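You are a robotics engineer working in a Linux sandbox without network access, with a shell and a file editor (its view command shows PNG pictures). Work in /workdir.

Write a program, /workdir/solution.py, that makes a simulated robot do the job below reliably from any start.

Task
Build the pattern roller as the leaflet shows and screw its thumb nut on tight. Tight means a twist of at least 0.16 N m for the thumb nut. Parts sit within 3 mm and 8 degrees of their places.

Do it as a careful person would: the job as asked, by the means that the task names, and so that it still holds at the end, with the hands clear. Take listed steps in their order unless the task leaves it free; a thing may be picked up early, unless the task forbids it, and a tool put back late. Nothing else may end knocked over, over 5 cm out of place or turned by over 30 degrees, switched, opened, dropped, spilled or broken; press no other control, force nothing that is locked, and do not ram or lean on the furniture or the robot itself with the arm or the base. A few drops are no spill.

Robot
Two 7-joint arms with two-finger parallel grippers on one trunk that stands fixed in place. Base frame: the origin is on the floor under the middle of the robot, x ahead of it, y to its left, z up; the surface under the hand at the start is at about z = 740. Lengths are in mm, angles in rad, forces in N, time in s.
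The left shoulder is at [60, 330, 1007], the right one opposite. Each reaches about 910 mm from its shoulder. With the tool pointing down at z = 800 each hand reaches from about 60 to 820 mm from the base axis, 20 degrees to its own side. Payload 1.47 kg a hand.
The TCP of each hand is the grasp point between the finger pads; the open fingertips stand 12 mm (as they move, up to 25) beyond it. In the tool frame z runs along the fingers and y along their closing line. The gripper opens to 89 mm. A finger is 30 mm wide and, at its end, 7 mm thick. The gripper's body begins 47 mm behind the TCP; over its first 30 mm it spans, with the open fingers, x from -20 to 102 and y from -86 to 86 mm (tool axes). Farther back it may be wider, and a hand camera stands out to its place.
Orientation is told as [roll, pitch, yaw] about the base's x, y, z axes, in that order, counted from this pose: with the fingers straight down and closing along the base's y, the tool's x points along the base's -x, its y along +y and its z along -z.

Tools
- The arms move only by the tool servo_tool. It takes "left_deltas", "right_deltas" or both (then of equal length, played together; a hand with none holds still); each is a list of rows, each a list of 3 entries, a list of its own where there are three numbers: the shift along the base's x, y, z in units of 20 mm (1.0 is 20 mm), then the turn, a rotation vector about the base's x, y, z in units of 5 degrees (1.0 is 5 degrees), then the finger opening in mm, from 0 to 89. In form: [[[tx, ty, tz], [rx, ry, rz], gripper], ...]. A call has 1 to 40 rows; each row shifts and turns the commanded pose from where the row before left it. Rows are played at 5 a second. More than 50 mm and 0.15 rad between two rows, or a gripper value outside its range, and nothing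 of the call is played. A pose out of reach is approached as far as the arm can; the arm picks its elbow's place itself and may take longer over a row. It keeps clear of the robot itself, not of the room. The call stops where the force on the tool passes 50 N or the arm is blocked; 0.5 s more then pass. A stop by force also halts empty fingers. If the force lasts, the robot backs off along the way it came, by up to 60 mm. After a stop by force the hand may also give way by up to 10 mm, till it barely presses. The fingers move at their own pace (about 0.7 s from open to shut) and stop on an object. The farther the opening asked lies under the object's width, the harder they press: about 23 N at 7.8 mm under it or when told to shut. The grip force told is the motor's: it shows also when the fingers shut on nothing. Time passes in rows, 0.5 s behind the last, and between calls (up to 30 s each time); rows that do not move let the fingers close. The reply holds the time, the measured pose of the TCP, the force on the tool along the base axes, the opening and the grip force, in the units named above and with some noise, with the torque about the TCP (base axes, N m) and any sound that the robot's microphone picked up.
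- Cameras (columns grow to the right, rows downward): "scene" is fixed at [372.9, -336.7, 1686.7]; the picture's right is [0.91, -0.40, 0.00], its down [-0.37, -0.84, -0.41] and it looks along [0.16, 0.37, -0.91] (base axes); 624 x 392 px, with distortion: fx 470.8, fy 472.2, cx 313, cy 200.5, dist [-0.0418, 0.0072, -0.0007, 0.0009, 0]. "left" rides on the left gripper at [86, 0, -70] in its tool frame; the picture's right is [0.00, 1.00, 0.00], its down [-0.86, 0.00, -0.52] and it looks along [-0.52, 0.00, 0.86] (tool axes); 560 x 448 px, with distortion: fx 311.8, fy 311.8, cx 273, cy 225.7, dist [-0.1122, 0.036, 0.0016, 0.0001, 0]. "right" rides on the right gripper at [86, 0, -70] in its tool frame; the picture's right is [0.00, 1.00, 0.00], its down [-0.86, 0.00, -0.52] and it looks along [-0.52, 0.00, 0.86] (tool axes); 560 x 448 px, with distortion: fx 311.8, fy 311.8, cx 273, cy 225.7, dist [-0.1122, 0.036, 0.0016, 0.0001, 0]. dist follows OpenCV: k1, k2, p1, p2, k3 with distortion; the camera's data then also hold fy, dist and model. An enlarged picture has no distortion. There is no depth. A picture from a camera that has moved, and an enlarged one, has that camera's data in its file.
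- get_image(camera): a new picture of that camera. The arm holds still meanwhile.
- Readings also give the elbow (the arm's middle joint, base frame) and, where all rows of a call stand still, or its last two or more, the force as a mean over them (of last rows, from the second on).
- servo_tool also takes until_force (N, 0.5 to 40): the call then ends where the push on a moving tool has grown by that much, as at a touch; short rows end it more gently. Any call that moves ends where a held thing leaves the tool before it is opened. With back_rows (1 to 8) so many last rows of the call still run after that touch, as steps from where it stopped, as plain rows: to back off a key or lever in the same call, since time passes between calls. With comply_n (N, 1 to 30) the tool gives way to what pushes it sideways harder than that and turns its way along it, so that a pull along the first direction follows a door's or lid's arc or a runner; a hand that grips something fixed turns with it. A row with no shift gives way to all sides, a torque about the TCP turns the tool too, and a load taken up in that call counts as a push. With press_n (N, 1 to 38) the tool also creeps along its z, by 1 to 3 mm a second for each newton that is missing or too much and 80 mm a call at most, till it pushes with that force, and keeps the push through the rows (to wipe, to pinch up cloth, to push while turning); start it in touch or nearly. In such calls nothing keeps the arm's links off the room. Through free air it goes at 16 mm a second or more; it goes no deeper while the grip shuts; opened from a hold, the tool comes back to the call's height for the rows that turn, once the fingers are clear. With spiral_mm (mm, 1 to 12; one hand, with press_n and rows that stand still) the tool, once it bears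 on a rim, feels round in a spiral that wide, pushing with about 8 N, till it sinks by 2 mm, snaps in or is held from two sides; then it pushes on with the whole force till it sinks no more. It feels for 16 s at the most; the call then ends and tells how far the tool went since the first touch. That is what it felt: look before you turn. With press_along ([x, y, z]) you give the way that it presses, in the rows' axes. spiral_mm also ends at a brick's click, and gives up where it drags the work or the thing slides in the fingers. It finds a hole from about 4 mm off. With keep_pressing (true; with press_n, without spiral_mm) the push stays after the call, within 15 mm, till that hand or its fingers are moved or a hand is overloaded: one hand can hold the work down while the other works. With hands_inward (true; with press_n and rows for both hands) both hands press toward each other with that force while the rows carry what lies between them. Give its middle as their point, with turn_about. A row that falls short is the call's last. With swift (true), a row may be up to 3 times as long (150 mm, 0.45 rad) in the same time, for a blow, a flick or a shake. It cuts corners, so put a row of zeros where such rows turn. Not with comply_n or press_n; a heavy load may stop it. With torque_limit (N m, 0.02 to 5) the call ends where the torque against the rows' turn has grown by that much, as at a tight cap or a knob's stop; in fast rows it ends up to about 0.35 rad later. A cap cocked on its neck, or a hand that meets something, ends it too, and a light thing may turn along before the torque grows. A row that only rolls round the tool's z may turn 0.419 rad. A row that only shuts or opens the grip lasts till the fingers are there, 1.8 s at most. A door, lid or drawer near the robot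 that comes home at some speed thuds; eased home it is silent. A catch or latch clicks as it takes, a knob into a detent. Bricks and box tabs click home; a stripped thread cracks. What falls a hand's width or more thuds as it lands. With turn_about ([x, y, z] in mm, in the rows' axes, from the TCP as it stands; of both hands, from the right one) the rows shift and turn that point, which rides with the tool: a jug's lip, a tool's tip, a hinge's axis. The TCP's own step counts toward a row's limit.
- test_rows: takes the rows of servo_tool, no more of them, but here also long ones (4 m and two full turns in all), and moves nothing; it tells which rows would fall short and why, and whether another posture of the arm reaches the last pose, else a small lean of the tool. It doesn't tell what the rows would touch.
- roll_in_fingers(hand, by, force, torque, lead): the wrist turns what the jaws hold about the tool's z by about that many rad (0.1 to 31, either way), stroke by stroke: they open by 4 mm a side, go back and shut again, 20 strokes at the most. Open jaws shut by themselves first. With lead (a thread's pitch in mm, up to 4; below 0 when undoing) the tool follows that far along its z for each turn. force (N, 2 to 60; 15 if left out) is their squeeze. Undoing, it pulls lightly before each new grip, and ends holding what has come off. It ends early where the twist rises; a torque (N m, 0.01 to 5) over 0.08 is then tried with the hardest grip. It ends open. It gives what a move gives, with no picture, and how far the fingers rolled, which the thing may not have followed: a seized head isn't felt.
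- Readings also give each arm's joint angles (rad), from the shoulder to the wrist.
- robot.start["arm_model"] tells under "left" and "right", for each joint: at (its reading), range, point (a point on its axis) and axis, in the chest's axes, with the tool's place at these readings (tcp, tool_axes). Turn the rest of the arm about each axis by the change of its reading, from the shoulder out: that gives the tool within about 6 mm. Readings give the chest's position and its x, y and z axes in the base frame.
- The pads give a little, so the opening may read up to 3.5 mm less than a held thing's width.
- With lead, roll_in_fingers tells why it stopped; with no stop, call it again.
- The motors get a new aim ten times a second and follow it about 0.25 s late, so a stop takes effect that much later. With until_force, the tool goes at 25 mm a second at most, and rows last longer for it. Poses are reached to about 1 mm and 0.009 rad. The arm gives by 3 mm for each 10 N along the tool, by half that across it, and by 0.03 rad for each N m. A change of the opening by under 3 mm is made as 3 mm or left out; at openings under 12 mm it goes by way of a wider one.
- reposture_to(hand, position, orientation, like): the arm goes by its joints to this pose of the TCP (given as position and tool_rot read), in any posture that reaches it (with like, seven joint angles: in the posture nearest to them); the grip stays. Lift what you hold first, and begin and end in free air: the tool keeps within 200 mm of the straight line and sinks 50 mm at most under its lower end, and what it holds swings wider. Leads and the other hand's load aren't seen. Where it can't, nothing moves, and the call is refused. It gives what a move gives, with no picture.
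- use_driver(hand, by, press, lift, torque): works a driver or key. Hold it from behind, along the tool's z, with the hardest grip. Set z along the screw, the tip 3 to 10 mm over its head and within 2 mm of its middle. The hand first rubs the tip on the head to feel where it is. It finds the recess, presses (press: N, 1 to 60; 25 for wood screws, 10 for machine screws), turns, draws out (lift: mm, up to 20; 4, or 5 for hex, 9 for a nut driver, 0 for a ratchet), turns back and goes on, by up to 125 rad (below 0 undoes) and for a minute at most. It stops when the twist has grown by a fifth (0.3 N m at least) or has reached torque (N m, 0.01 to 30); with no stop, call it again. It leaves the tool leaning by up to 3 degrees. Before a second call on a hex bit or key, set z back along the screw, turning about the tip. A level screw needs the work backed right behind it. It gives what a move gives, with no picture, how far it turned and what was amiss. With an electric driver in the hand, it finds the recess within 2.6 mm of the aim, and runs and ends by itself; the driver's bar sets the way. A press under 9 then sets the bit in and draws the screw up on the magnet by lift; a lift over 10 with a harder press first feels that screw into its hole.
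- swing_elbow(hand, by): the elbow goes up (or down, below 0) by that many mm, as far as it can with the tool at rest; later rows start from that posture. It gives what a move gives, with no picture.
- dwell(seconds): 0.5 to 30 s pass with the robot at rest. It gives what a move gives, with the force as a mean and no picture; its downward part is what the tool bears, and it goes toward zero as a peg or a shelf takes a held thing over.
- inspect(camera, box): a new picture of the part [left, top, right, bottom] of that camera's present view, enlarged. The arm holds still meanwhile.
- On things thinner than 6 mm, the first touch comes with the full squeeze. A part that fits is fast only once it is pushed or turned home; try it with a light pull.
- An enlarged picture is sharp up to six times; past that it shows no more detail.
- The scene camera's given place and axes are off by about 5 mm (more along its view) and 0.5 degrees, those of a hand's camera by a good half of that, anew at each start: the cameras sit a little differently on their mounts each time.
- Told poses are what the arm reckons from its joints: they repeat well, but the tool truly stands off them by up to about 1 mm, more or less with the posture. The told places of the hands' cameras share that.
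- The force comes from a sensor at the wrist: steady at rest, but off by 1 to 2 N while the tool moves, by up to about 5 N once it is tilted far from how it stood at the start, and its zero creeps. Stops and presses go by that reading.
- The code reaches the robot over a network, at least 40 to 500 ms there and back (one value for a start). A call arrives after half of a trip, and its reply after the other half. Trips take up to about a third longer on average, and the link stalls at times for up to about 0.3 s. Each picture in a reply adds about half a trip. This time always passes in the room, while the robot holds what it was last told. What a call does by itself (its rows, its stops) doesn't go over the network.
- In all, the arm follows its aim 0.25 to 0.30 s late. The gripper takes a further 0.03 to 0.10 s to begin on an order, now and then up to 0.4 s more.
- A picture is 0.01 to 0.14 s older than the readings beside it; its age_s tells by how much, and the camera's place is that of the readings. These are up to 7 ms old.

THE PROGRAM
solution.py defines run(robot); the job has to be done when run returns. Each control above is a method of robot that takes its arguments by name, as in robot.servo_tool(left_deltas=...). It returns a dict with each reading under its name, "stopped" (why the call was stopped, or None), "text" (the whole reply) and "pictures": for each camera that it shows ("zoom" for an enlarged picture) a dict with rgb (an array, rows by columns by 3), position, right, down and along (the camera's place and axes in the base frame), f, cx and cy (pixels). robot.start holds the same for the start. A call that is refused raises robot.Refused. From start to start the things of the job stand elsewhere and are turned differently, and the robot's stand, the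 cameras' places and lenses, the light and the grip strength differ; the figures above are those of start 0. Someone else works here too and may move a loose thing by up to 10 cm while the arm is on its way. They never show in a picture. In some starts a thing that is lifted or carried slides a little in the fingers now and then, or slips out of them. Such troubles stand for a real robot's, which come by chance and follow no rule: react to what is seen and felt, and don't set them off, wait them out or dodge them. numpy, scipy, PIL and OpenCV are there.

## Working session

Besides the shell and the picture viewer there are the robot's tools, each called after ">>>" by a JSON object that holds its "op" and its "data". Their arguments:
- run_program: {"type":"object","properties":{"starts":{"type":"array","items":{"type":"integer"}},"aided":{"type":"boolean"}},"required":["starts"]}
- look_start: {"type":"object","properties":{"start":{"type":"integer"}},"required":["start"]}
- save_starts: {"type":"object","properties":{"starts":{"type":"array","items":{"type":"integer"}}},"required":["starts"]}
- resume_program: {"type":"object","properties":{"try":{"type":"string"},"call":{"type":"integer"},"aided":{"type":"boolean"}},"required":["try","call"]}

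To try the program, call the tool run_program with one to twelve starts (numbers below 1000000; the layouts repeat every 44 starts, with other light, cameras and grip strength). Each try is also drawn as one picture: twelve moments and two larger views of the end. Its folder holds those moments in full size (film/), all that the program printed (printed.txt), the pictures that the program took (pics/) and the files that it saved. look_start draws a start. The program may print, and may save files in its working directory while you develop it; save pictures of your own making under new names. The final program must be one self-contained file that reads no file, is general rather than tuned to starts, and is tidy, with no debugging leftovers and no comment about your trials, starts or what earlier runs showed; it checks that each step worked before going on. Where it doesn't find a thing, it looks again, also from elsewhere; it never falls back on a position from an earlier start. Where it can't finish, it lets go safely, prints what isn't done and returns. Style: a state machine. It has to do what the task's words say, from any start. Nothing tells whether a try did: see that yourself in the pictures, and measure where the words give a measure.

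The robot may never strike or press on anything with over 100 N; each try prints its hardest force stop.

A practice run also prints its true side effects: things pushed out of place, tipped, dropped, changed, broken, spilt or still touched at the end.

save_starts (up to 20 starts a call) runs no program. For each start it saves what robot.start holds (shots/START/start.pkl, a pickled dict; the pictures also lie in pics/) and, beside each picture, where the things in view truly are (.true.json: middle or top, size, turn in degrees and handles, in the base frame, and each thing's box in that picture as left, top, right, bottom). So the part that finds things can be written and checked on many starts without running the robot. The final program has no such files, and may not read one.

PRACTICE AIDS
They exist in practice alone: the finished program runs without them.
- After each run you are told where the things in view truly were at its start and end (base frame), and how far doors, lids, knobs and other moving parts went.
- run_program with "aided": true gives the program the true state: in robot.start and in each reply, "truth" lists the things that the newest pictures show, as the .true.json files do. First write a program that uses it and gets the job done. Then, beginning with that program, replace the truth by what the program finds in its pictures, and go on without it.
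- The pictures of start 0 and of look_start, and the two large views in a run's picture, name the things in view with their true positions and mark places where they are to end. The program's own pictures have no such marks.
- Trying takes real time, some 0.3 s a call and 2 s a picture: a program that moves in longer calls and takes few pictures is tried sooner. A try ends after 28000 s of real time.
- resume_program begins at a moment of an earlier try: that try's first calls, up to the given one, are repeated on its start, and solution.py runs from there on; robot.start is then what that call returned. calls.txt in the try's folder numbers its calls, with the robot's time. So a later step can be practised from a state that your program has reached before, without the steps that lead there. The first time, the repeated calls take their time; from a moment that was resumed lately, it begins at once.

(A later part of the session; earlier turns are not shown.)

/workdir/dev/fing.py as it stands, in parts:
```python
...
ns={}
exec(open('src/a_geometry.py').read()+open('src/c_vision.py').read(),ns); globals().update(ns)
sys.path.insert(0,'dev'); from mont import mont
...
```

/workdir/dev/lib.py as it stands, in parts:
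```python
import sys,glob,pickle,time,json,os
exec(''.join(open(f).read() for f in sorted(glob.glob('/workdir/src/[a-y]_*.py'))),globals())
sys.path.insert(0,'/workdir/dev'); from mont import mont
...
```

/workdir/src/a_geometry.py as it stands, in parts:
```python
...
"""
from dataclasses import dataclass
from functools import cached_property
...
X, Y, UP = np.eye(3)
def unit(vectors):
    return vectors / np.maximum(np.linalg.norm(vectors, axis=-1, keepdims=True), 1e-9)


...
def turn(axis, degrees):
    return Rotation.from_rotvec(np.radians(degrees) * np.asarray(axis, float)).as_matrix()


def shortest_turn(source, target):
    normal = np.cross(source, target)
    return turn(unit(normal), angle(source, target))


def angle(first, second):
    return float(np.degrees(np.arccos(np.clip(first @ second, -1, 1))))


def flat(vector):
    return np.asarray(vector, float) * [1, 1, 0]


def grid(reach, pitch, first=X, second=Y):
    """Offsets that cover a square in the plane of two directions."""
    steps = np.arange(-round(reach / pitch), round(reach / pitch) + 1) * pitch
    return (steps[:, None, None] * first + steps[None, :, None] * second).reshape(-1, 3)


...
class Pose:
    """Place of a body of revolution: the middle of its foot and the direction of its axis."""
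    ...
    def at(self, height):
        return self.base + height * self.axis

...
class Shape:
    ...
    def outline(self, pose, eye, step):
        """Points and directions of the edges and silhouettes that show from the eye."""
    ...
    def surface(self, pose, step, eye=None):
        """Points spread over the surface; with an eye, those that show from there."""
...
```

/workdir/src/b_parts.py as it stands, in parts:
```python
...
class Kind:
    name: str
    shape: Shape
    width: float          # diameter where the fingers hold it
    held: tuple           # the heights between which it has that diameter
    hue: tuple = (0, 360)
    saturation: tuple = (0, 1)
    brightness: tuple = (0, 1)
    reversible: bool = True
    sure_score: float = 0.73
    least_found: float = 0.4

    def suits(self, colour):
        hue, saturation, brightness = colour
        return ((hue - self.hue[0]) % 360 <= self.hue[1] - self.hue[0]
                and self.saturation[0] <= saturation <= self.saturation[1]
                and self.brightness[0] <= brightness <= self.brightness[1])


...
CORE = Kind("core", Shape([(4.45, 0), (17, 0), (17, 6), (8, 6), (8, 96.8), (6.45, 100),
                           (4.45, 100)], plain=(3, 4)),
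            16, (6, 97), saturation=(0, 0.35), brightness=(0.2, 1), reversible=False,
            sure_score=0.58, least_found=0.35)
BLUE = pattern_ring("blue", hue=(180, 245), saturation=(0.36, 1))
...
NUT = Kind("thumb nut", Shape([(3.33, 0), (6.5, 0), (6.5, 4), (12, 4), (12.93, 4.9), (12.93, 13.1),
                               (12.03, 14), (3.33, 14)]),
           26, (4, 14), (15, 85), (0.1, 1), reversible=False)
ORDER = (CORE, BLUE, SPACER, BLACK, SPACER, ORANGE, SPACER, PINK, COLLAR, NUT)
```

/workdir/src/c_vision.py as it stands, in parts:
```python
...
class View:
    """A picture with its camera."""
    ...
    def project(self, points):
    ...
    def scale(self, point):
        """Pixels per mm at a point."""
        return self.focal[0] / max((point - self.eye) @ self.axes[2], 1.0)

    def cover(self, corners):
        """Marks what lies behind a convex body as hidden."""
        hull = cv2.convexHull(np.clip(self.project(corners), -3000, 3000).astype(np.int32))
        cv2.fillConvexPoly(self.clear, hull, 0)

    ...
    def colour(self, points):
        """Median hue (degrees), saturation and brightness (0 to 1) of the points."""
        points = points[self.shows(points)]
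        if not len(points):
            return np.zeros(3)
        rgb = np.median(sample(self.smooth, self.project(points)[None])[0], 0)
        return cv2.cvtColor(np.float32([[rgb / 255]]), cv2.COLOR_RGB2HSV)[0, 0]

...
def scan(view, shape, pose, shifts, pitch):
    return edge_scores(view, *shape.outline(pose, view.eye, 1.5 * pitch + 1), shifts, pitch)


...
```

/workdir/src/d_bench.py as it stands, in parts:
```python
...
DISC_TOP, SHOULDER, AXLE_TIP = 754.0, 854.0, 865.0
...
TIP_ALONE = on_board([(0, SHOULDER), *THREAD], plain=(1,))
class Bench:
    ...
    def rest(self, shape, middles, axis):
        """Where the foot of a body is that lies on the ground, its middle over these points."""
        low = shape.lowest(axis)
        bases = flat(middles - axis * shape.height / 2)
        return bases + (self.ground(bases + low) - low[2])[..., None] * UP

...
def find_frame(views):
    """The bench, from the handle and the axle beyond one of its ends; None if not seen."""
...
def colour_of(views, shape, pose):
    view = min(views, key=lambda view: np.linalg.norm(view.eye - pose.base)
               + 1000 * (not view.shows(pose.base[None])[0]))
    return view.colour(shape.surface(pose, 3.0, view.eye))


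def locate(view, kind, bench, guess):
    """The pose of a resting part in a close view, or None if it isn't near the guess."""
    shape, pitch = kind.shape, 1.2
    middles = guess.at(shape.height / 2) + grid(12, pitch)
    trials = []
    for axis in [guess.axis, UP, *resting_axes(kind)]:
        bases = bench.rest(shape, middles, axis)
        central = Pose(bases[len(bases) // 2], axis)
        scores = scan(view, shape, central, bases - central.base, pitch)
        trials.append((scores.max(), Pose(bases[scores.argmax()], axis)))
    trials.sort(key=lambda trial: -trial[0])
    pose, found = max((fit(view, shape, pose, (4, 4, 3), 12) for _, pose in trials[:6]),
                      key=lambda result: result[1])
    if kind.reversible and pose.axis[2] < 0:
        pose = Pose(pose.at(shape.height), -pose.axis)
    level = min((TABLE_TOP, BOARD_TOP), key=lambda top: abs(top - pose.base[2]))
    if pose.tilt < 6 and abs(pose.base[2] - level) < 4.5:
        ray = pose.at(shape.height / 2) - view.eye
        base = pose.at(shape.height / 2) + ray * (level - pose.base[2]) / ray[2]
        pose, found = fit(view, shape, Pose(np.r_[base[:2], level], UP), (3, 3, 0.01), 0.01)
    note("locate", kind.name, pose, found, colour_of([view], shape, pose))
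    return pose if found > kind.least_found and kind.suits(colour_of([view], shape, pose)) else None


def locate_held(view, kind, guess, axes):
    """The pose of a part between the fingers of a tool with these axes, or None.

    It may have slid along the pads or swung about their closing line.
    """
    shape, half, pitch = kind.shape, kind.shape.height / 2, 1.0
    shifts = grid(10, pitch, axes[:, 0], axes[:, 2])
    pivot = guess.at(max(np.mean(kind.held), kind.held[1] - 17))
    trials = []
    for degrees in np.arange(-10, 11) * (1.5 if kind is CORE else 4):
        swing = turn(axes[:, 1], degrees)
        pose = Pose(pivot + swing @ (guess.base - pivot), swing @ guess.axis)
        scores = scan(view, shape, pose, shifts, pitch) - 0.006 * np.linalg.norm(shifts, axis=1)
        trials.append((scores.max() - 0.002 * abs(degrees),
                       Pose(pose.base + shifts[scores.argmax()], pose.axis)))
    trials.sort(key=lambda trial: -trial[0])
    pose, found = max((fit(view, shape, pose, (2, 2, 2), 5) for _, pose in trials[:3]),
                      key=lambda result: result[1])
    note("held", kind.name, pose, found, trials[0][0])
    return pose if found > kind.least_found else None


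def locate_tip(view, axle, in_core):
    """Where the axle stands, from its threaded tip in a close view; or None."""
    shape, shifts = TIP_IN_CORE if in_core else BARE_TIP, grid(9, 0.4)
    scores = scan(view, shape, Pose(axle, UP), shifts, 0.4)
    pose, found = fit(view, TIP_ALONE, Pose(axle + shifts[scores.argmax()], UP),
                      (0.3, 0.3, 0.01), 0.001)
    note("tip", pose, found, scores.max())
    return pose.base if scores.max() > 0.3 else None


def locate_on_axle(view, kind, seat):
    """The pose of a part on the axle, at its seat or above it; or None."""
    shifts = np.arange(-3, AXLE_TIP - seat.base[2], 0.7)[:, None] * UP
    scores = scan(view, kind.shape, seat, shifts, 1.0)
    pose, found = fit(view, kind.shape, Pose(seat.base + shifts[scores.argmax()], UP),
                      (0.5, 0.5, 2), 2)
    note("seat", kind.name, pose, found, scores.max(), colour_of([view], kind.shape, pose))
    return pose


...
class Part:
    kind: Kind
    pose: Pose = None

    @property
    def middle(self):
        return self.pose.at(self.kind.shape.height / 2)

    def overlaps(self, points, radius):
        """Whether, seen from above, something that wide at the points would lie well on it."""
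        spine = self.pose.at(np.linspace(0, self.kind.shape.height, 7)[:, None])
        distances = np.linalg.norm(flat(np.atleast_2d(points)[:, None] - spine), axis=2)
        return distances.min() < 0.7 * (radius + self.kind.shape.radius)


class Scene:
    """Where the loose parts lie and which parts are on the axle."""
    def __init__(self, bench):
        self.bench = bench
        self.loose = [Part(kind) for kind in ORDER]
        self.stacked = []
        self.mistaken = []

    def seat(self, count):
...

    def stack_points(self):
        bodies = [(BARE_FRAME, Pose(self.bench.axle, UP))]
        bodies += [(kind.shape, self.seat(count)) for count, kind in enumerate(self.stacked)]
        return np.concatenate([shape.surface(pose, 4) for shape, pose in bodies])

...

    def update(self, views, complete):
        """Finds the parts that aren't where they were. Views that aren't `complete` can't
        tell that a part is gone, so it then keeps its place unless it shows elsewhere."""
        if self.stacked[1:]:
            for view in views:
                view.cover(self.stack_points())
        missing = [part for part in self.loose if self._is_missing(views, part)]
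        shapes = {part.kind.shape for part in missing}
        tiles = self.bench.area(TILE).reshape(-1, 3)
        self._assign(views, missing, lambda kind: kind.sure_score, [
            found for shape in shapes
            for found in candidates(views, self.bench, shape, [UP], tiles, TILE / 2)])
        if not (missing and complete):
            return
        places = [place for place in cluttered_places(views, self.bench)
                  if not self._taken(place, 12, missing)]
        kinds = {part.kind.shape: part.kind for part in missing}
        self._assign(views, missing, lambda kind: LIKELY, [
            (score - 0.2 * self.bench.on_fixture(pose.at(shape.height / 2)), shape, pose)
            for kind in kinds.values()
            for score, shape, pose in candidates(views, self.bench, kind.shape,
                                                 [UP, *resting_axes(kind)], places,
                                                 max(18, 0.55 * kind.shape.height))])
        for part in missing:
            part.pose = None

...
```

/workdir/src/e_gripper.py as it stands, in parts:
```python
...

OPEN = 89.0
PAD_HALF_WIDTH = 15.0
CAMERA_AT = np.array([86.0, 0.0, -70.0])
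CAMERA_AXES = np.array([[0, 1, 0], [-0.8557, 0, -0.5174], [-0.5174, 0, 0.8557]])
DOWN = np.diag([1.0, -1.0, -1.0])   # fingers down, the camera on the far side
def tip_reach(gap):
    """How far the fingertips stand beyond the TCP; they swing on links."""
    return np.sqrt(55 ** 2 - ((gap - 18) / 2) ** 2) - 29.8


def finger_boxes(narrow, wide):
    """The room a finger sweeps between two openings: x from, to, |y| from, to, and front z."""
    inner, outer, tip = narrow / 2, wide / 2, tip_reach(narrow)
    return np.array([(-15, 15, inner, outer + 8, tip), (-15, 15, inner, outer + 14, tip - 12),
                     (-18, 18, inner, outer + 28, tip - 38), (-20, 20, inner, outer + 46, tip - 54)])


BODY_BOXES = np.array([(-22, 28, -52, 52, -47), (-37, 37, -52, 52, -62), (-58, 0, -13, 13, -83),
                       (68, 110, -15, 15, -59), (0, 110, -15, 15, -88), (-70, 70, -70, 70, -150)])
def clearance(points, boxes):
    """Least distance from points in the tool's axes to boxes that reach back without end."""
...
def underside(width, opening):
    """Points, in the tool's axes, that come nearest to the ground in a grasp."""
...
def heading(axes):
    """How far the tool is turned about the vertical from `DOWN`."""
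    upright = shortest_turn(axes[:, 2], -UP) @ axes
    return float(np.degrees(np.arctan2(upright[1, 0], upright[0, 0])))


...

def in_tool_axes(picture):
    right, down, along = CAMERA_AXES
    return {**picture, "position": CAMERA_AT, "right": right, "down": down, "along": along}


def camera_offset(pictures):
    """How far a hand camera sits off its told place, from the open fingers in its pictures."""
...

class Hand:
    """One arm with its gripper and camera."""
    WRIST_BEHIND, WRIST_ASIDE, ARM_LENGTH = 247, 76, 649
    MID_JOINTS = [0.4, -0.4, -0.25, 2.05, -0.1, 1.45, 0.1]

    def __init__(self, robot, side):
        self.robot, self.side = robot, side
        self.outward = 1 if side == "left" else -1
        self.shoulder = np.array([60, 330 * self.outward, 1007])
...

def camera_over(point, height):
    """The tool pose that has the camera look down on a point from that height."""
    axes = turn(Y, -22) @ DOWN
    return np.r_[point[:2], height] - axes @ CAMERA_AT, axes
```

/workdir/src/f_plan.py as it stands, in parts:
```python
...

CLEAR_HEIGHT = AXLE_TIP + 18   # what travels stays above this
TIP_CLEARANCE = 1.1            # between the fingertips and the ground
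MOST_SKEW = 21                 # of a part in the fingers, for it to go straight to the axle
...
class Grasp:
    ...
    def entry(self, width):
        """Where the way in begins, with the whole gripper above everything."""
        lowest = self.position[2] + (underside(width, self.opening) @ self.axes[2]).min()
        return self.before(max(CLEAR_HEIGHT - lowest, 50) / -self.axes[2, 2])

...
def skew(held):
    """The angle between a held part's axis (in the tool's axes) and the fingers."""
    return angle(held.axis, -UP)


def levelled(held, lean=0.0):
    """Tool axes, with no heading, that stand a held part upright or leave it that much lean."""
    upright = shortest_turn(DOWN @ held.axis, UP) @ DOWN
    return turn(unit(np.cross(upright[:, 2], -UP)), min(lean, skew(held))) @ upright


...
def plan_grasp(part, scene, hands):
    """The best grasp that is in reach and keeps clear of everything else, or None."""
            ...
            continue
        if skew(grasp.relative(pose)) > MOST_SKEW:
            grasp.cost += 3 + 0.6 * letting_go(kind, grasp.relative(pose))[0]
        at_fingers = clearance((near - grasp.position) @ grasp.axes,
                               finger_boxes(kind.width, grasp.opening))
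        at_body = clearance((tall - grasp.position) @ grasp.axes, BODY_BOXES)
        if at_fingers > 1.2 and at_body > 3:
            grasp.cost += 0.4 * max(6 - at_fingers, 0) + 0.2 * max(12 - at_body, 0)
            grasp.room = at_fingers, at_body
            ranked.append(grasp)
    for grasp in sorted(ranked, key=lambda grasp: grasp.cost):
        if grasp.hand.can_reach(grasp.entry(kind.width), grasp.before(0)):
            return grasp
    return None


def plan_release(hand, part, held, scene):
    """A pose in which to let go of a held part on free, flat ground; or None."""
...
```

```bash
cd /workdir; cut -c1-170 runs/010_start4/log.txt | grep -v '^left_\|^right_\|^chest' | head -70
```

```text
3.9 [400.1, 280.0, 1019.6] [0.002, 0.002, -3.142] [0.236, -0.463, -0.075, 2.328, -0.035, 1.271, 0.18] [-20.0, 353.0, 1293.1]
7.6 [399.8, -280.2, 1019.7] [0.002, -0.002, 3.14] [0.201, -0.457, -0.045, 2.327, -0.023, 1.276, 0.169] [-20.0, -349.0, 1293.0]
t: 7.6
 9.9 [ 30.2 180.2 -89.7] err [-0.2 -0.1 -0.3] [0.002, -0.002, -3.136] [0.0, 0.0, 0.1] [0.0, 0.01, 0.0]
   dwell [-0.3 -0.1 -0.3] [0.0, -0.002, -3.138] [-0.1, 0.0, 0.1] [0.0, -0.01, 0.01]
   dwell [-0.3 -0.1 -0.3] [0.0, -0.002, -3.138] [0.0, -0.1, 0.2] [0.01, 0.01, 0.0]
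   cam [ 0.46 -0.21  0.27] [-0.5176 -0.0016 -0.8556] [ 3.7e-03 -1.0e+00 -4.0e-04]
 14.7 [35.  0.  0.] err [ 0.2  0.4 -0.1] [0.0, -0.002, -3.138] [0.1, 0.0, -0.1] [0.01, 0.01, 0.01]
   dwell [-0.2  0.3  0. ] [0.0, -0.002, -3.138] [-0.2, 0.0, 0.3] [0.0, -0.03, 0.01]
   dwell [-0.2  0.3  0. ] [0.0, -0.002, -3.138] [-0.2, 0.0, 0.2] [0.01, -0.02, 0.0]
   cam [ 0.56 -0.51 -0.03] [-0.5178 -0.0021 -0.8555] [ 4.3e-03 -1.0e+00 -2.0e-04]
 19.2 [0.3 0.  0. ] err [-0.5  0.3  0. ] [0.0, -0.002, -3.138] [-0.1, 0.0, 0.1] [0.01, -0.01, 0.0]
 20.4 [0.3 0.  0. ] err [-0.1 -0.7 -0.1] [0.0, -0.002, -3.138] [-0.1, -0.1, 0.1] [0.02, -0.01, 0.01]
 21.5 [0.3 0.  0. ] err [-0.5 -0.6 -0.1] [0.0, -0.002, -3.138] [-0.1, 0.1, 0.1] [-0.01, -0.02, 0.01]
 22.6 [0.3 0.  0. ] err [ 0.2  0.5 -0.1] [0.0, -0.002, -3.136] [-0.2, -0.2, 0.0] [0.04, -0.02, 0.0]
 23.7 [-0.3  0.   0. ] err [ 0.5  0.4 -0.1] [0.0, -0.002, -3.138] [-0.2, 0.0, 0.3] [0.01, -0.03, 0.0]
 24.8 [-0.3  0.   0. ] err [-0.2 -0.6 -0.1] [0.0, -0.002, -3.138] [0.1, 0.0, 0.3] [0.0, 0.01, 0.0]
 26.0 [-0.3  0.   0. ] err [ 0.1 -0.6  0. ] [0.0, -0.002, -3.138] [-0.3, 0.0, 0.2] [0.0, -0.04, 0.0]
 27.1 [-0.3  0.   0. ] err [-0.4  0.4 -0.3] [0.0, -0.002, -3.136] [0.0, 0.0, 0.4] [0.01, 0.0, 0.0]
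 28.2 [-0.3  0.   0. ] err [ 0.   0.3 -0.3] [0.0, -0.002, -3.138] [-0.1, -0.2, 0.4] [0.03, -0.02, 0.0]
 29.3 [-0.3  0.   0. ] err [ 0.3  0.3 -0.3] [0.0, -0.002, -3.138] [-0.1, 0.0, 0.2] [0.01, -0.02, 0.0]
 30.6 [0.  0.3 0. ] err [ 0.3  0.  -0.3] [0.0, -0.002, -3.138] [-0.1, 0.0, 0.3] [0.01, -0.01, 0.0]
 31.7 [0.  0.3 0. ] err [ 0.2 -0.3 -0.3] [0.0, -0.002, -3.138] [0.0, 0.0, 0.4] [0.01, -0.01, 0.0]
 32.9 [0.  0.3 0. ] err [-0.4  0.3  0. ] [0.0, -0.002, -3.136] [0.0, -0.1, 0.4] [0.01, 0.0, 0.0]
 34.0 [0.  0.3 0. ] err [-0.3 -0.1  0. ] [0.0, -0.002, -3.138] [-0.2, -0.1, 0.3] [0.01, -0.03, 0.0]
 35.2 [ 0.  -0.3  0. ] err [-0.3  0.2  0. ] [0.0, -0.002, -3.138] [-0.2, -0.2, 0.2] [0.03, -0.04, 0.0]
 36.4 [ 0.  -0.3  0. ] err [-0.3  0.5  0. ] [0.0, -0.002, -3.138] [-0.1, 0.0, 0.2] [0.0, -0.02, 0.0]
 37.5 [ 0.  -0.3  0. ] err [ 0.6 -0.2 -0.1] [0.0, -0.002, -3.138] [0.1, -0.1, 0.4] [0.01, 0.01, 0.0]
 38.7 [ 0.  -0.3  0. ] err [ 0.4  0.2 -0.1] [0.0, -0.002, -3.138] [0.0, -0.1, 0.2] [0.0, 0.0, 0.0]
 39.9 [ 0.  -0.3  0. ] err [-0.3 -0.2 -0.1] [0.0, -0.002, -3.138] [-0.1, -0.1, 0.2] [0.02, -0.01, 0.01]
 41.1 [ 0.  -0.3  0. ] err [-0.3  0.2 -0.1] [0.0, -0.002, -3.138] [0.0, -0.1, 0.2] [0.01, 0.01, 0.01]
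   dwell [-0.3  0.2 -0.1] [0.0, -0.002, -3.138] [0.0, -0.1, 0.2] [0.01, 0.01, 0.01]
   cam [ 0.86 -0.41  0.17] [-0.5176 -0.0017 -0.8556] [ 4.1e-03 -1.0e+00 -4.0e-04]
 44.9 [  0.   0. -20.] err [ 0.3  0.3 -0.6] [0.0, -0.002, -3.136] [0.0, -0.1, 0.4] [0.01, 0.0, 0.01]
 46.6 [  0.   0. -20.] err [-0.3 -0.1 -0.2] [0.0, -0.002, -3.138] [0.0, -0.1, 0.3] [0.01, 0.0, 0.01]
 48.4 [  0.   0. -20.] err [0.5 0.  0. ] [0.0, -0.002, -3.138] [0.0, -0.1, 0.4] [0.01, 0.01, 0.01]
 50.2 [  0.   0. -20.] err [-0.2 -0.2 -0.1] [0.0, -0.002, -3.138] [0.2, 0.0, 0.4] [0.0, 0.03, 0.0]
 52.0 [  0.   0. -20.] err [-0.1 -0.1  0.4] [0.0, -0.002, -3.136] [0.2, 0.1, 0.4] [-0.01, 0.02, 0.0]
   dwell [-0.3 -0.2  0.3] [0.0, -0.002, -3.136] [0.0, 0.0, 0.4] [0.0, 0.0, 0.0]
   cam [ 0.86 -0.58 -0.03] [-0.5178 -0.0014 -0.8555] [ 4.2e-03 -1.0e+00 -8.0e-04]
 55.1 [0. 0. 5.] err [0.2 0.1 0.7] [0.0, -0.002, -3.138] [-0.1, 0.0, 0.1] [0.0, -0.02, 0.01]
   dwell [0.3 0.2 0.5] [0.0, -0.002, -3.138] [0.1, -0.2, 0.1] [0.02, 0.02, 0.0]
 57.7 [ 0.  0. -3.] err [0.  0.1 0. ] [0.0, 0.0, -3.137] [0.0, -0.1, 0.0] [0.01, 0.01, 0.0]
 58.9 [ 0.  0. -3.] err [-0.2  0.  -0.3] [0.0, -0.002, -3.137] [0.1, -0.2, 0.1] [0.03, 0.02, 0.0]
 60.0 [ 0.  0. -3.] err [ 0.   0.2 -0.3] [0.0, -0.002, -3.137] [0.1, 0.0, 0.3] [0.0, 0.02, 0.01]
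   dwell [ 0.1  0.3 -0.2] [0.0, -0.002, -3.138] [0.0, 0.0, 0.3] [0.0, 0.01, 0.01]
{'stopped': None, 'text': 'right hand would fall short: row 1, 2 (row 1: the arm is stretched; short by 120.0 mm and 0.0 rad; no clear posture reaches the last pose from 
```

```bash
cd /workdir; df -h . | tail -1; python - <<'E'
s=open('src/e_gripper.py').read()
s=s.replace("PAD_HALF_WIDTH = 15.0\n","")
a=s.index("class Hand:"); b=s.index("def camera_over")
s=s[:a]+'''class Slipped(Exception):
    """The held part has left the fingers."""


class Blocked(Exception):
    """A move through free air met something."""


class Hand:
    """One arm with its gripper and camera."""
    WRIST_BEHIND, WRIST_ASIDE, ARM_LENGTH = 247, 76, 649
    MID_JOINTS = [0.4, -0.4, -0.25, 2.05, -0.1, 1.45, 0.1]

    def __init__(self, robot, side):
        self.robot, self.side = robot, side
        self.outward = 1 if side == "left" else -1
        self.shoulder = np.array([60, 330 * self.outward, 1007])
        self.home = np.array([380, 360 * self.outward, 1030])
        self.lens = robot.start["pictures"][side]
        self.eye_offset = None
        self.opening = OPEN
        self.read(robot.start)

    def read(self, reply):
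        self.position = np.array(reply[f"{self.side}_position"], float)
        rotation = Rotation.from_euler("xyz", reply[f"{self.side}_tool_rot"]).as_matrix()
        self.axes = rotation @ np.diag([-1.0, 1.0, -1.0])
        self.gap = reply[f"{self.side}_finger_gap"]
        note("read", self.side, reply)
        return reply.get("stopped") or ""

    def relative(self, pose):
        return Pose((pose.base - self.position) @ self.axes, pose.axis @ self.axes)

    def carried(self, held):
        """A pose in the base frame, from one in the tool's axes."""
        return Pose(self.position + self.axes @ held.base, self.axes @ held.axis)

    def holds(self, kind):
        return -4 < self.gap - kind.width < 2.5

    def stretch(self, position, axes):
        """The share of the arm's length that a pose takes."""
        arm = axes.T @ (position - self.shoulder)
        return np.hypot(arm[2] - self.WRIST_BEHIND,
                        np.hypot(*arm[:2]) - self.WRIST_ASIDE) / self.ARM_LENGTH

    def row(self, shift=(0, 0, 0), rotation=(0, 0, 0)):
        return [[float(mm) / 20 for mm in shift], [float(degrees) / 5 for degrees in rotation],
                float(self.opening)]

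    def rows(self, path, step, swing=8.0):
        """Rows through (position, axes) waypoints, each at most `step` mm and `swing` degrees."""
        rows = []
        for (start, before), (end, after) in zip([(self.position, self.axes), *path], path):
            rotation = np.degrees(Rotation.from_matrix(after @ before.T).as_rotvec())
            count = int(max(np.linalg.norm(end - start) / step, np.linalg.norm(rotation) / swing)) + 1
            rows += [self.row((end - start) / count, rotation / count)] * count
        return rows

    def play(self, rows, **options):
        """Plays rows; tells whether they ended at a touch that the options ask for."""
        for first in range(0, len(rows), 40):
            stopped = self.read(self.robot.servo_tool(
                **{f"{self.side}_deltas": rows[first:first + 40]}, **options))
            if "left the tool" in stopped:
                raise Slipped
            if stopped and not options:
                raise Blocked
            if stopped:
                return True
        return False

    def move(self, *path, step=40.0):
        self.play(self.rows(path, step) + [self.row()])

    def shift(self, by, step=40.0):
        self.move((self.position + by, self.axes), step=step)

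    def settle(self, point, place, tolerance):
        """Corrects sideways until a point in the tool's axes is over a place."""
        for _ in range(2):
            error = flat(place - self.position - self.axes @ point)
            if np.linalg.norm(error) > tolerance:
                self.shift(error)

    def feel(self, direction, legs, force=3.5):
        """Goes straight on by legs of (length, step); tells whether the tool touched something."""
        rows = []
        for length, step in legs:
            count = int(np.ceil(max(length, 0) / step))
            rows += [self.row(direction * length / max(count, 1))] * count
        return self.play(rows, until_force=force)

    def set_opening(self, opening):
        self.opening = min(opening, OPEN)
        self.play([self.row()] * 3)

    def withdraw(self, margin=0.0):
        """Goes back along the fingers until the gripper is that far above everything."""
        lowest = self.position[2] + (underside(self.gap, self.gap) @ self.axes[2]).min()
        if lowest < CLEAR_HEIGHT + margin - 2:
            self.shift(self.axes[:, 2] * (CLEAR_HEIGHT + margin - lowest) / min(self.axes[2, 2], -0.4))

    def go_home(self):
        if np.linalg.norm(self.position - self.home) > 10:
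            self.opening = OPEN
            self.move((self.home, DOWN))

    def can_reach(self, *path):
        reply = self.robot.test_rows(**{f"{self.side}_deltas": self.rows(path, 150, 30)})
        note("test", reply["text"][:200])
        return "every row is in reach" in reply["text"]

    def unwind(self):
        """Goes home with the wrist in the middle of its range."""
        self.read(self.robot.reposture_to(hand=self.side, position=self.home.tolist(),
                                          orientation=[0, 0, np.pi], like=self.MID_JOINTS))

    def screw(self, radians, torque, pitch):
        """Turns what is between the fingers; tells whether the twist rose to that torque."""
        stopped = self.read(self.robot.roll_in_fingers(hand=self.side, by=radians, force=10,
                                                       torque=torque, lead=pitch))
        self.opening = self.gap
        return "rose to the torque" in stopped

    def placed(self, picture):
        """A picture with the camera's place reckoned from the TCP, as the fingers' place is."""
        note("picture", self.side, picture)
        return {**picture, "position": self.position + tool_axes(picture) @ CAMERA_AT}

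    def take_picture(self):
        return self.placed(self.robot.get_image(camera=self.side)["pictures"][self.side])

    def view(self, picture):
        """The view of a picture, from where the camera truly sits."""
        return View(picture, tool_axes(picture) @ self.eye_offset)

    def wide_view(self, picture):
        """The view of a whole picture, with the open fingers marked as hiding what is behind."""
        view, axes = self.view(picture), tool_axes(picture)
        tcp = picture["position"] - axes @ CAMERA_AT
        for (x0, x1, y0, y1, front), side in product(finger_boxes(OPEN, OPEN)[:3], (-1, 1)):
            corners = product((x0, x1), (side * (y0 - 1), side * y1), (front, front - 28))
            view.cover(tcp + np.array(list(corners)) @ axes.T)
        return view

    def close_view(self, shape, pose, margin):
        """An enlarged view of a body with a margin in mm around it."""
        whole = View(in_tool_axes(self.lens), self.eye_offset)
        points = shape.surface(self.relative(pose), 5)
        pixels = whole.project(points)
        size = np.array(whole.clear.shape[::-1])
        half = np.ptp(pixels, axis=0) / 2 + margin * whole.scale(points.mean(0))
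        half = size * np.clip((half / size).max(), 1 / 12, 1 / 2)
        middle = np.clip((pixels.min(0) + pixels.max(0)) / 2, half, size - half)
        box = [int(edge) for edge in np.r_[middle - half, middle + half]]
        return self.view(self.placed(self.robot.inspect(camera=self.side, box=box)["pictures"]["zoom"]))


'''+s[b:]
s=s.replace('''def in_tool_axes(picture):''','''def tool_axes(picture):
    return np.array([picture["right"], picture["down"], picture["along"]]).T @ CAMERA_AXES


def in_tool_axes(picture):''')
s=s.replace('''OPEN = 89.0
''','''OPEN = 89.0
CLEAR_HEIGHT = AXLE_TIP + 18   # what travels stays above this
''')
open('src/e_gripper.py','w').write(s)

s=open('src/f_plan.py').read()
s=s.replace("CLEAR_HEIGHT = AXLE_TIP + 18   # what travels stays above this\n","")
s=s.replace("            grasp.room = at_fingers, at_body\n","")
s+='''
def over_axle(hand, held, axle, aside):
    """The tool pose, within easy reach, that holds a part upright beside the axle's tip."""
    options = []
    for degrees in range(-120, 121, 20):
        axes = turn(UP, degrees) @ levelled(held)
        foot = np.r_[axle[:2], CLEAR_HEIGHT] - aside * unit(flat(axes[:, 0]))
        stretch = hand.stretch(np.r_[axle[:2], CLEAR_HEIGHT] - axes @ held.base, axes)
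        options.append((abs(degrees) + 5000 * max(stretch - 0.95, 0), foot - axes @ held.base, axes))
    return min(options, key=lambda option: option[0])[1:]


def lowest_foot(axes, held, scene):
    """How far down the axle a part can be led before the gripper's body meets the tip."""
    seat, points = scene.next_seat().base, scene.stack_points()
    for height in np.arange(SHOULDER, seat[2], -1.0):
        position = np.r_[seat[:2], height - 3] - axes @ held.base
        if clearance((points - position) @ axes, BODY_BOXES) < 2:
            return height
    return seat[2]

'''
open('src/f_plan.py','w').write(s)

s=open('src/d_bench.py').read()
s=s.replace('''    def stack_points(self):''','''    def next_seat(self):
        return self.seat(len(self.stacked))

    def stack_points(self):''')
s=s.replace('''    pose: Pose = None

''','''    pose: Pose = None
    failures: int = 0

''')
s=s.replace('''    note("locate", kind.name, pose, found, colour_of([view], shape, pose))
''','''    note("locate", view, kind, guess, pose, found, colour_of([view], shape, pose))
''')
s=s.replace('''def locate_held(''','''def confirm(view, kind, pose):
    """The pose of a resting part once more, if it is still where it was; else None."""
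    shifts = grid(6, 0.8)
    scores = scan(view, kind.shape, pose, shifts, 0.8)
    spread, lean = ((2, 2, 0.01), 0.01) if pose.tilt < 1 else ((2, 2, 1.5), 4)
    now, found = fit(view, kind.shape, Pose(pose.base + shifts[scores.argmax()], pose.axis),
                     spread, lean)
    note("confirm", view, kind, pose, now, found, scores.max())
    return now if found > kind.least_found and scores.max() > 0.25 else None


def locate_held(''')
s=s.replace('''    shape, half, pitch = kind.shape, kind.shape.height / 2, 1.0
''','''    shape, pitch = kind.shape, 1.0
''')
s=s.replace('''    note("held", kind.name, pose, found, trials[0][0])
    return pose if found > kind.least_found else None''','''    note("held", view, kind, guess, pose, found, trials[0][0])
    return pose if trials[0][0] > 0.2 else None''')
s=s.replace('''    note("tip", pose, found, scores.max())''','''    note("tip", view, None, Pose(axle, UP), pose, found, scores.max())''')
s=s.replace('''    note("seat", kind.name, pose, found, scores.max(), colour_of([view], kind.shape, pose))
    return pose
''','''    face = np.array([pose.at(kind.shape.height if kind is not CORE else 6)
                     + 0.8 * kind.shape.radius * (turn(UP, degrees) @ unit(flat(view.eye - pose.base)))
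                     for degrees in range(-100, 101, 10)])
    note("seat", view, kind, seat, pose, found, scores.max(), view.colour(face))
    return pose if scores.max() > 0.28 and kind.suits(view.colour(face)) else None
''')
open('src/d_bench.py','w').write(s)

s=open('src/b_parts.py').read()
s=s.replace('''    least_found: float = 0.4
''','''    least_found: float = 0.4
    play: float = 3.0     # how far off the axle's middle it still goes on
    probes: int = 1       # places to try around the tip before measuring again
''')
s=s.replace("sure_score=0.58, least_found=0.35)","sure_score=0.58, least_found=0.35, play=0.45, probes=13)")
s=s.replace("(15, 85), (0.1, 1), reversible=False)","(15, 85), (0.1, 1), reversible=False, play=1.0, probes=3)")
open('src/b_parts.py','w').write(s)
s=open('src/a_geometry.py').read()
s=s.replace("from dataclasses import","from collections import Counter\nfrom dataclasses import")
open('src/a_geometry.py','w').write(s)
E
cat > src/g_job.py <<'E'

# ------------------------------------------------------------------------- the state machine

SURVEY_HEIGHT, LOOK_HEIGHT = 1060, 1010
SURVEY_STATIONS = ((480, 390), (690, 390), (690, 230), (480, 230), (480, 70), (690, 70))
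SURVEY_SHIFTS = ((0, 0), (-70, 70), (40, -60), (-130, 130))
THREAD_START = 860.0   # the nut's foot when it meets the thread
THREAD_PITCH = 1.0
TWIST = 0.22           # N m, with a margin over the 0.16 that is asked
PROBES = [np.zeros(3)] + [radius * turn(UP, degrees + 30 * ring) @ X
                          for ring, radius in enumerate((1.5, 2.7))
                          for degrees in (0, 180, 60, 240, 120, 300)]


class Job:
    """Each state is a method that does one step, checks it and returns the next state."""

    def __init__(self, robot):
        self.robot = robot
        self.hands = [Hand(robot, "left"), Hand(robot, "right")]
        self.hand = self.hands[0]
        self.scene = None
        self.part = None     # the part that is being worked on
        self.grasp = None
        self.held = None     # that part's pose in the tool's axes, while it is in the fingers
        self.tight = False
        self.surveys = 0
        self.setbacks = Counter()
        self.trouble = None

    def run(self):
        state = self.start
        while state:
            note("state", state.__name__, self)
            try:
                state = state()
            except Slipped:
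                self.held = None
                state = self.again(self.after_slip, "it slips out of the fingers", 5)
            except (Blocked, self.robot.Refused):
                note("blocked")
                state = self.again(self.after_block, "the arm can't go its way", 3)

    def again(self, state, trouble, most):
        """Goes back to a state after a setback, unless that has come too often with this part."""
        self.setbacks[trouble] += 1
        note("again", trouble, self.setbacks[trouble])
        if self.setbacks[trouble] <= most and not self.trouble:
            return state
        first = not self.trouble
        self.trouble = self.trouble or trouble
        return self.give_up if first else self.report

    def use(self, hand):
        """Makes a hand the working one and clears the other out of its way."""
        if hand is not self.hand:
            self.hand.go_home()
        self.hand = hand
        return hand

    def measure_held(self):
        """Measures how the part sits in the fingers; tells whether it shows there."""
        hand, kind = self.hand, self.part.kind
        if not hand.holds(kind):
            raise Slipped
        guess = hand.carried(self.held)
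        pose = locate_held(hand.close_view(kind.shape, guess, 9), kind, guess, hand.axes)
        if pose:
            self.held = hand.relative(pose)
        return pose is not None

    def start(self):
        for hand in self.hands:
            hand.unwind()
        return self.survey

    def survey(self):
        """Looks over the whole bench with both hands, each time from other places."""
        shift_x, shift_y = SURVEY_SHIFTS[self.surveys % len(SURVEY_SHIFTS)]
        self.surveys += 1
        views = []
        for hand in self.hands:
            self.use(hand).opening = OPEN
            pictures = []
            for x, y in SURVEY_STATIONS:
                hand.move(camera_over((x + shift_x, (y + shift_y) * hand.outward), SURVEY_HEIGHT))
                pictures.append(hand.take_picture())
            if hand.eye_offset is None:
                hand.eye_offset = camera_offset(pictures)
                note("offset", hand.side, hand.eye_offset)
            views += map(hand.wide_view, pictures)
        if self.scene is None:
            bench = find_frame(views)
            if bench is None:
                return self.again(self.survey, "the frame wasn't found", 3)
            note("bench", bench.axle, bench.axes[0])
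            self.scene = Scene(bench)
        self.scene.update(views, complete=True)
        return self.choose

    def choose(self):
        """Takes the next part of the leaflet's order; of equal ones, the easiest."""
        kind = ORDER[len(self.scene.stacked)]
        self.part = min((part for part in self.scene.loose if part.kind is kind),
                        key=lambda part: (1, 0, 0, 0) if part.pose is None else (
                            0, part.failures, part.pose.tilt > 5, part.middle[0]))
        if self.part.pose is None:
            return self.again(self.survey, "it wasn't found", 3)
        return self.look

    def look(self):
        """Looks at the part and its neighbours from straight above."""
        part = self.part
        expected = part.middle
        hand = self.use(self.hands[0] if expected[1] > 0 else self.hands[1])
        hand.opening = OPEN
        aside = 30 * min(part.failures, 1) * turn(UP, 110 * part.failures) @ X
        hand.move(camera_over(expected + aside, LOOK_HEIGHT))
        self.scene.update([hand.wide_view(hand.take_picture())], complete=False)
        if np.linalg.norm(part.middle - expected) > 40:
            return self.again(self.look, "it keeps moving", 6)
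        view = hand.close_view(part.kind.shape, part.pose, 18)
        pose = locate(view, part.kind, self.scene.bench, part.pose)
        if pose:
            part.pose = pose
            return self.approach
        part.failures += 1
        if self.scene.was_missed(part):
            self.scene.mistaken.append(Part(part.kind, part.pose))
        part.pose = None
        return self.again(self.survey, "it wasn't where it seemed to be", 5)

    def approach(self):
        """Plans a grasp, goes close and makes sure that the part is still there."""
        part = self.part
        others = [hand for hand in self.hands if hand is not self.hand]
        grasp = self.grasp = plan_grasp(part, self.scene, [self.hand, *others])
        if grasp is None:
            part.failures += 1
            return self.again(self.choose, "there is no room to grasp it", 3)
        note("grasp", grasp, part)
        hand = self.use(grasp.hand)
        hand.opening = grasp.opening
        hand.move(grasp.entry(part.kind.width), grasp.before(45))
        pose = confirm(hand.close_view(part.kind.shape, part.pose, 10), part.kind, part.pose)
        if pose:
            before, part.pose = part.middle, pose
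            grasp.position = grasp.position + part.middle - before
        elif self.setbacks["it has moved"] % 2 == 0:
            hand.withdraw()
            return self.again(self.look, "it has moved", 6)
        return self.grip

    def grip(self):
        """Feels its way down to the part and shuts the fingers on it."""
        hand, grasp, part = self.hand, self.grasp, self.part
        hand.move(grasp.before(20), step=10)
        forward = grasp.axes[:, 2]
        touched = hand.feel(forward, [((grasp.position - hand.position) @ forward - 6, 3), (6, 1.5)])
        if (grasp.position - hand.position) @ forward < 2.5:
            if touched:
                hand.shift(-0.8 * forward)
            hand.set_opening(part.kind.width - 10)
            if hand.holds(part.kind):
                self.held = hand.relative(nearer_end_up(part, hand.axes))
                return self.lift
            hand.set_opening(grasp.opening)
        hand.withdraw()
        part.failures += 1
        return self.again(self.look, "the fingers miss it", 4)

    def lift(self):
        hand, kind = self.hand, self.part.kind
        hand.shift(25 * UP, step=12)
        size = np.linalg.norm(kind.shape.surface(self.held, 5), axis=1).max()
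        hand.withdraw(margin=size - tip_reach(hand.gap))
        if not hand.holds(kind):
            raise Slipped
        return self.set_down if skew(self.held) > MOST_SKEW else self.align

    def set_down(self):
        """Stands a part that is askew in the fingers on the ground, to grasp it anew."""
        if not self.put_on_ground():
            return self.again(self.set_down, "there is no room to set it down", 0)
        return self.again(self.look, "it can't be grasped straight", 4)

    def put_on_ground(self):
        hand, part = self.hand, self.part
        hand.move((np.r_[(2 * hand.position + hand.home)[:2] / 3, hand.position[2]], DOWN))
        self.measure_held()
        release = plan_release(hand, part, self.held, self.scene)
        if release is None:
            return False
        note("grasp", release, part)
        hand.move((np.r_[release.position[:2], hand.position[2]], release.axes),
                  (release.position + 20 * UP, release.axes))
        hand.feel(-UP, [(14, 3), (6.5, 1.2)], force=2.5)
        middle = hand.carried(self.held).at(part.kind.shape.height / 2)
        part.pose = Pose(self.scene.bench.rest(part.kind.shape, middle, UP), UP)
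        hand.set_opening(release.opening)
        self.held = None
        hand.withdraw()
        return True

    def align(self):
        """Measures the held part and the axle's tip with one camera and brings them in line."""
        hand, bench = self.hand, self.scene.bench
        hand.move(*[over_axle(hand, self.held, bench.axle, 45 + 8 * self.setbacks["it doesn't show"])])
        if not self.measure_held():
            return self.again(self.align, "it doesn't show", 2)
        if skew(self.held) > MOST_SKEW + 5:
            return self.set_down
        if hand.carried(self.held).tilt > 8:
            return self.again(self.align, "it swings in the fingers", 5)
        in_core = bool(self.scene.stacked)
        view = hand.close_view(TIP_ALONE, Pose(bench.axle, UP), 16)
        axle = locate_tip(view, bench.axle, in_core)
        if axle is None:
            return self.again(self.align, "it doesn't show", 2)
        bench.axle = axle
        axes = shortest_turn(hand.carried(self.held).axis, UP) @ hand.axes
        hand.move(*[(np.r_[axle[:2], height] - axes @ self.held.base, axes)
                    for height in (CLEAR_HEIGHT, AXLE_TIP + 5)], step=15)
        return self.thread

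    def thread(self):
        """Lowers the part over the axle; where it bears on a rim, tries a little to the side."""
        hand, kind = self.hand, self.part.kind
        goal = THREAD_START if kind is NUT else lowest_foot(hand.axes, self.held, self.scene)
        for probe in PROBES[:kind.probes]:
            hand.settle(self.held.base, self.scene.bench.axle + kind.play * probe, 0.7 * kind.play)
            marks = [hand.carried(self.held).base[2], SHOULDER - 4, goal + 4, goal - 2]
            marks = np.minimum.accumulate(np.maximum(marks, goal - 2))
            hand.feel(-UP, zip(-np.diff(marks), (1.5, 5, 1.5)))
            height = hand.carried(self.held).base[2]
            note("thread", kind.name, goal, hand.carried(self.held), self.scene.bench.axle)
            if height < max(goal + 2.5, SHOULDER - 4):
                return self.release
            hand.shift(2.5 * UP)
        hand.shift((CLEAR_HEIGHT - height) * UP)
        return self.again(self.align, "it doesn't go on the axle", 5)

    def release(self):
        """Lets go of the part on the axle; it slides down what is left of its way."""
        self.part.pose = self.hand.carried(self.held)
        self.hand.set_opening(OPEN)
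        self.held = None
        return self.check

    def check(self):
        """Looks whether the part sits in its place on the axle."""
        hand, scene, kind = self.hand, self.scene, self.part.kind
        seat = scene.next_seat()
        axes = shortest_turn(hand.axes[:, 2], -UP) @ hand.axes
        above = np.r_[hand.position[:2], max(hand.position[2], CLEAR_HEIGHT + 25)]
        hand.opening = OPEN
        hand.move((above, hand.axes), (np.r_[seat.base[:2], above[2]] + 25 * axes[:, 0], axes))
        pose = locate_on_axle(hand.close_view(kind.shape, seat, 20), kind, seat)
        if pose is None:
            self.part.pose = None
            return self.again(self.survey, "it isn't on the axle", 3)
        self.part.pose = pose
        if kind is NUT and not self.tight:
            return self.again(self.regrip, "it doesn't get tight", 3)
        if pose.base[2] > seat.base[2] + (2.5 if kind is NUT else 4.5):
            return self.again(self.regrip, "it doesn't go down to its place", 3)
        scene.loose.remove(self.part)
        scene.stacked.append(kind)
        scene.mistaken.clear()
        self.setbacks.clear()
        return self.choose if scene.loose else self.finish

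    def regrip(self):
        """Takes hold of the part on the axle, with the tool's axis on that of the axle."""
        hand, part = self.hand, self.part
        low, high = part.kind.held
        tips = part.pose.base[2] + max(low, high - 30) + 0.5
        position = np.r_[self.scene.bench.axle[:2], tips + tip_reach(part.kind.width)]
        axes = shortest_turn(hand.axes[:, 2], -UP) @ hand.axes
        hand.opening = part.kind.width + 14
        hand.move((np.r_[position[:2], max(hand.position[2], position[2] + 20)], axes),
                  (position, axes), step=15)
        hand.settle(np.zeros(3), position, 0.5)
        if part.kind is NUT:
            return self.tighten
        hand.set_opening(part.kind.width - 10)
        self.held = hand.relative(part.pose)
        return self.thread

    def tighten(self):
        """Screws the nut down until the twist at the wrist tells that it is tight."""
        self.tight = any(self.hand.screw(25, TWIST, THREAD_PITCH) for _ in range(3))
        return self.check

    def after_slip(self):
        """A part that slips over the axle may have gone on it; any other has to be looked for."""
        if np.linalg.norm(flat(self.hand.position - self.scene.bench.axle)) < 25:
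            self.hand.set_opening(OPEN)
            return self.check
        self.hand.withdraw()
        self.part.pose = None
        return self.survey

    def after_block(self):
        self.hand.shift(max(CLEAR_HEIGHT + 100 - self.hand.position[2], 0) * UP, step=15)
        if self.held:
            return self.set_down
        self.hand.unwind()
        return self.survey

    def give_up(self):
        """Sets down what is still in the fingers."""
        if self.held:
            self.hand.shift(max(CLEAR_HEIGHT + 100 - self.hand.position[2], 0) * UP, step=15)
            self.put_on_ground()
        return self.finish

    def finish(self):
        self.hand.withdraw()
        self.hand.unwind()
        return self.report

    def report(self):
        if self.trouble:
            left = ORDER[len(self.scene.stacked) if self.scene else 0:]
            print(f"Stopped at the {left[0].name if left else 'end'}: {self.trouble}.")
            print("Not done:", ", ".join(kind.name for kind in left) or "clearing the hands")
        else:
            print(f"The roller is built and its nut is tightened to {TWIST} N m.")


def run(robot):
    Job(robot).run()
E
python - <<'E'
s=open('/workdir/src/d_bench.py').read()
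s=s.replace('''    def update(self, views, complete):''','''    def was_missed(self, part):
        """Notes that a close look didn't show the part; tells whether one had failed there before."""
        before = any(miss.kind is part.kind and miss.overlaps(part.middle, 0) for miss in self.misses)
        self.misses.append(Part(part.kind, part.pose))
        return before

    def update(self, views, complete):''')
s=s.replace('''        self.mistaken = []
''','''        self.misses = []
        self.mistaken = []
''')
open('/workdir/src/d_bench.py','w').write(s)
s=open('/workdir/src/f_plan.py').read()
s=s.replace('''def levelled(''','''def nearer_end_up(part, axes):
    """The pose of a part that is the same both ways, with its top toward the gripper."""
    if part.kind.reversible and part.pose.axis @ axes[:, 2] > 0:
        return Pose(part.pose.at(part.kind.shape.height), -part.pose.axis)
    return part.pose


def levelled(''')
open('/workdir/src/f_plan.py','w').write(s)
E
cat > dev/notes.py <<'E'

# ---- development logging
import pickle as _pickle, traceback as _traceback, time as _time
np.set_printoptions(precision=2, suppress=True, linewidth=220)
_LOG = open("log.txt", "w"); _S = dict(t=0, pic=0, n=0, cpu=_time.process_time(), truth=None)
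def _fmt(a):
    if isinstance(a, Pose): return f"P{a.base}^{a.axis[:2]*57.3}t{a.tilt:.0f}"
    if isinstance(a, Kind): return a.name
    if isinstance(a, (float, np.floating)): return f"{a:.2f}"
    return str(a)
def _log(*a): print(f"{_S['t']:6.1f}", *map(_fmt, a), file=_LOG, flush=True)
def note(tag, *a):
    if tag == "read":
        h, r = a; _S["t"] = r["t"]
        extra = [l for l in r.get("text", "").split("\n") if l and not l.startswith(("t:", "left_", "right_", "chest"))]
        _log("    ", h[0], r[h + "_position"], r[h + "_tool_rot"], "F", r[h + "_wrist_force"], "Tz", r[h + "_ft_torque"][2], "gap", r[h + "_finger_gap"], r[h + "_finger_force"], "j7", r[h + "_joint angles"][6], *[e[:150] for e in extra])
    elif tag == "picture":
        _S["pic"] += 1; _S["key"] = int(np.asarray(a[1]["rgb"], np.int64).sum())
        _pickle.dump((a[0], {k: v for k, v in a[1].items() if k != "rgb"}, _S["key"]), open(f"p{_S['pic']:03d}.pk", "wb"))
    elif tag == "state":
        job = a[1]; _log("STATE", a[0], job.part.kind.name if job.part else "", f"cpu {_time.process_time() - _S['cpu']:.0f}")
        if a[0] == "regrip" and job.part.kind is NUT and DEV_SKIP_TIGHTEN: raise SystemExit
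    elif tag == "blocked": _log("BLOCKED", _traceback.format_exc()[-700:])
    elif tag == "again": _log("AGAIN", *a); print(f"{_S['t']:.0f}", a[0], end="; ")
    elif tag == "grasp":
        g, part = a; _log("grasp", g.hand.side, g.position, "heading", heading(g.axes), "lean", angle(g.axes[:, 2], -UP), "skew", skew(g.relative(part.pose)), "open", g.opening, "cost", g.cost, "stretch", g.hand.stretch(g.position, g.axes))
    elif a and isinstance(a[0], View):
        v, kind, guess, pose = a[:4]; shape = kind.shape if kind else TIP_ALONE
        im = v.rgb.astype(np.uint8)[..., ::-1].copy()
        for p in v.project(shape.outline(pose, v.eye, 1.5)[0]): cv2.circle(im, tuple(int(c) for c in np.round(np.clip(p, -9999, 9999) * 4)), 4, (0, 255, 0), -1, cv2.LINE_AA, 2)
        cv2.imwrite(f"o{_S['pic']:03d}_{tag}.jpg", im)
        _pickle.dump(dict(key=_S["key"], eye=v.eye, axes=v.axes, focal=v.focal, centre=v.centre, kind=kind and kind.name, guess=(guess.base, guess.axis), pose=(pose.base, pose.axis)), open(f"o{_S['pic']:03d}_{tag}.pk", "wb"))
        _log(tag, _S["pic"], kind, pose, "d", pose.base - guess.base, *a[4:])
    else: _log(tag, *a)
_run = run
def run(robot):
    try: _run(robot)
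    except SystemExit: print("skipped tightening")
E
cat > dev/build.py <<'E'
import sys,glob,re
src=''.join(open(f).read().rstrip('\n')+'\n\n\n' for f in sorted(glob.glob('/workdir/src/[a-y]_*.py')))
src=re.sub(r'\n{4,}','\n\n\n',src).rstrip('\n')+'\n'
if sys.argv[1]=='final':
    src=re.sub(r'^ *note\(.*\n','',src,flags=re.M); assert 'note(' not in src
else:
    src+=f"DEV_SKIP_TIGHTEN={sys.argv[1]=='short'}\n"+open('/workdir/dev/notes.py').read()
compile(src,'solution.py','exec'); open('/workdir/solution.py','w').write(src); print(len(src.split('\n')),'lines')
E
python dev/build.py short; python -m pyflakes solution.py 2>&1 | head
```

```text
/dev/vda        252G  2.0G   80G   3% /
1552 lines
python3.13: No module named pyflakes
```

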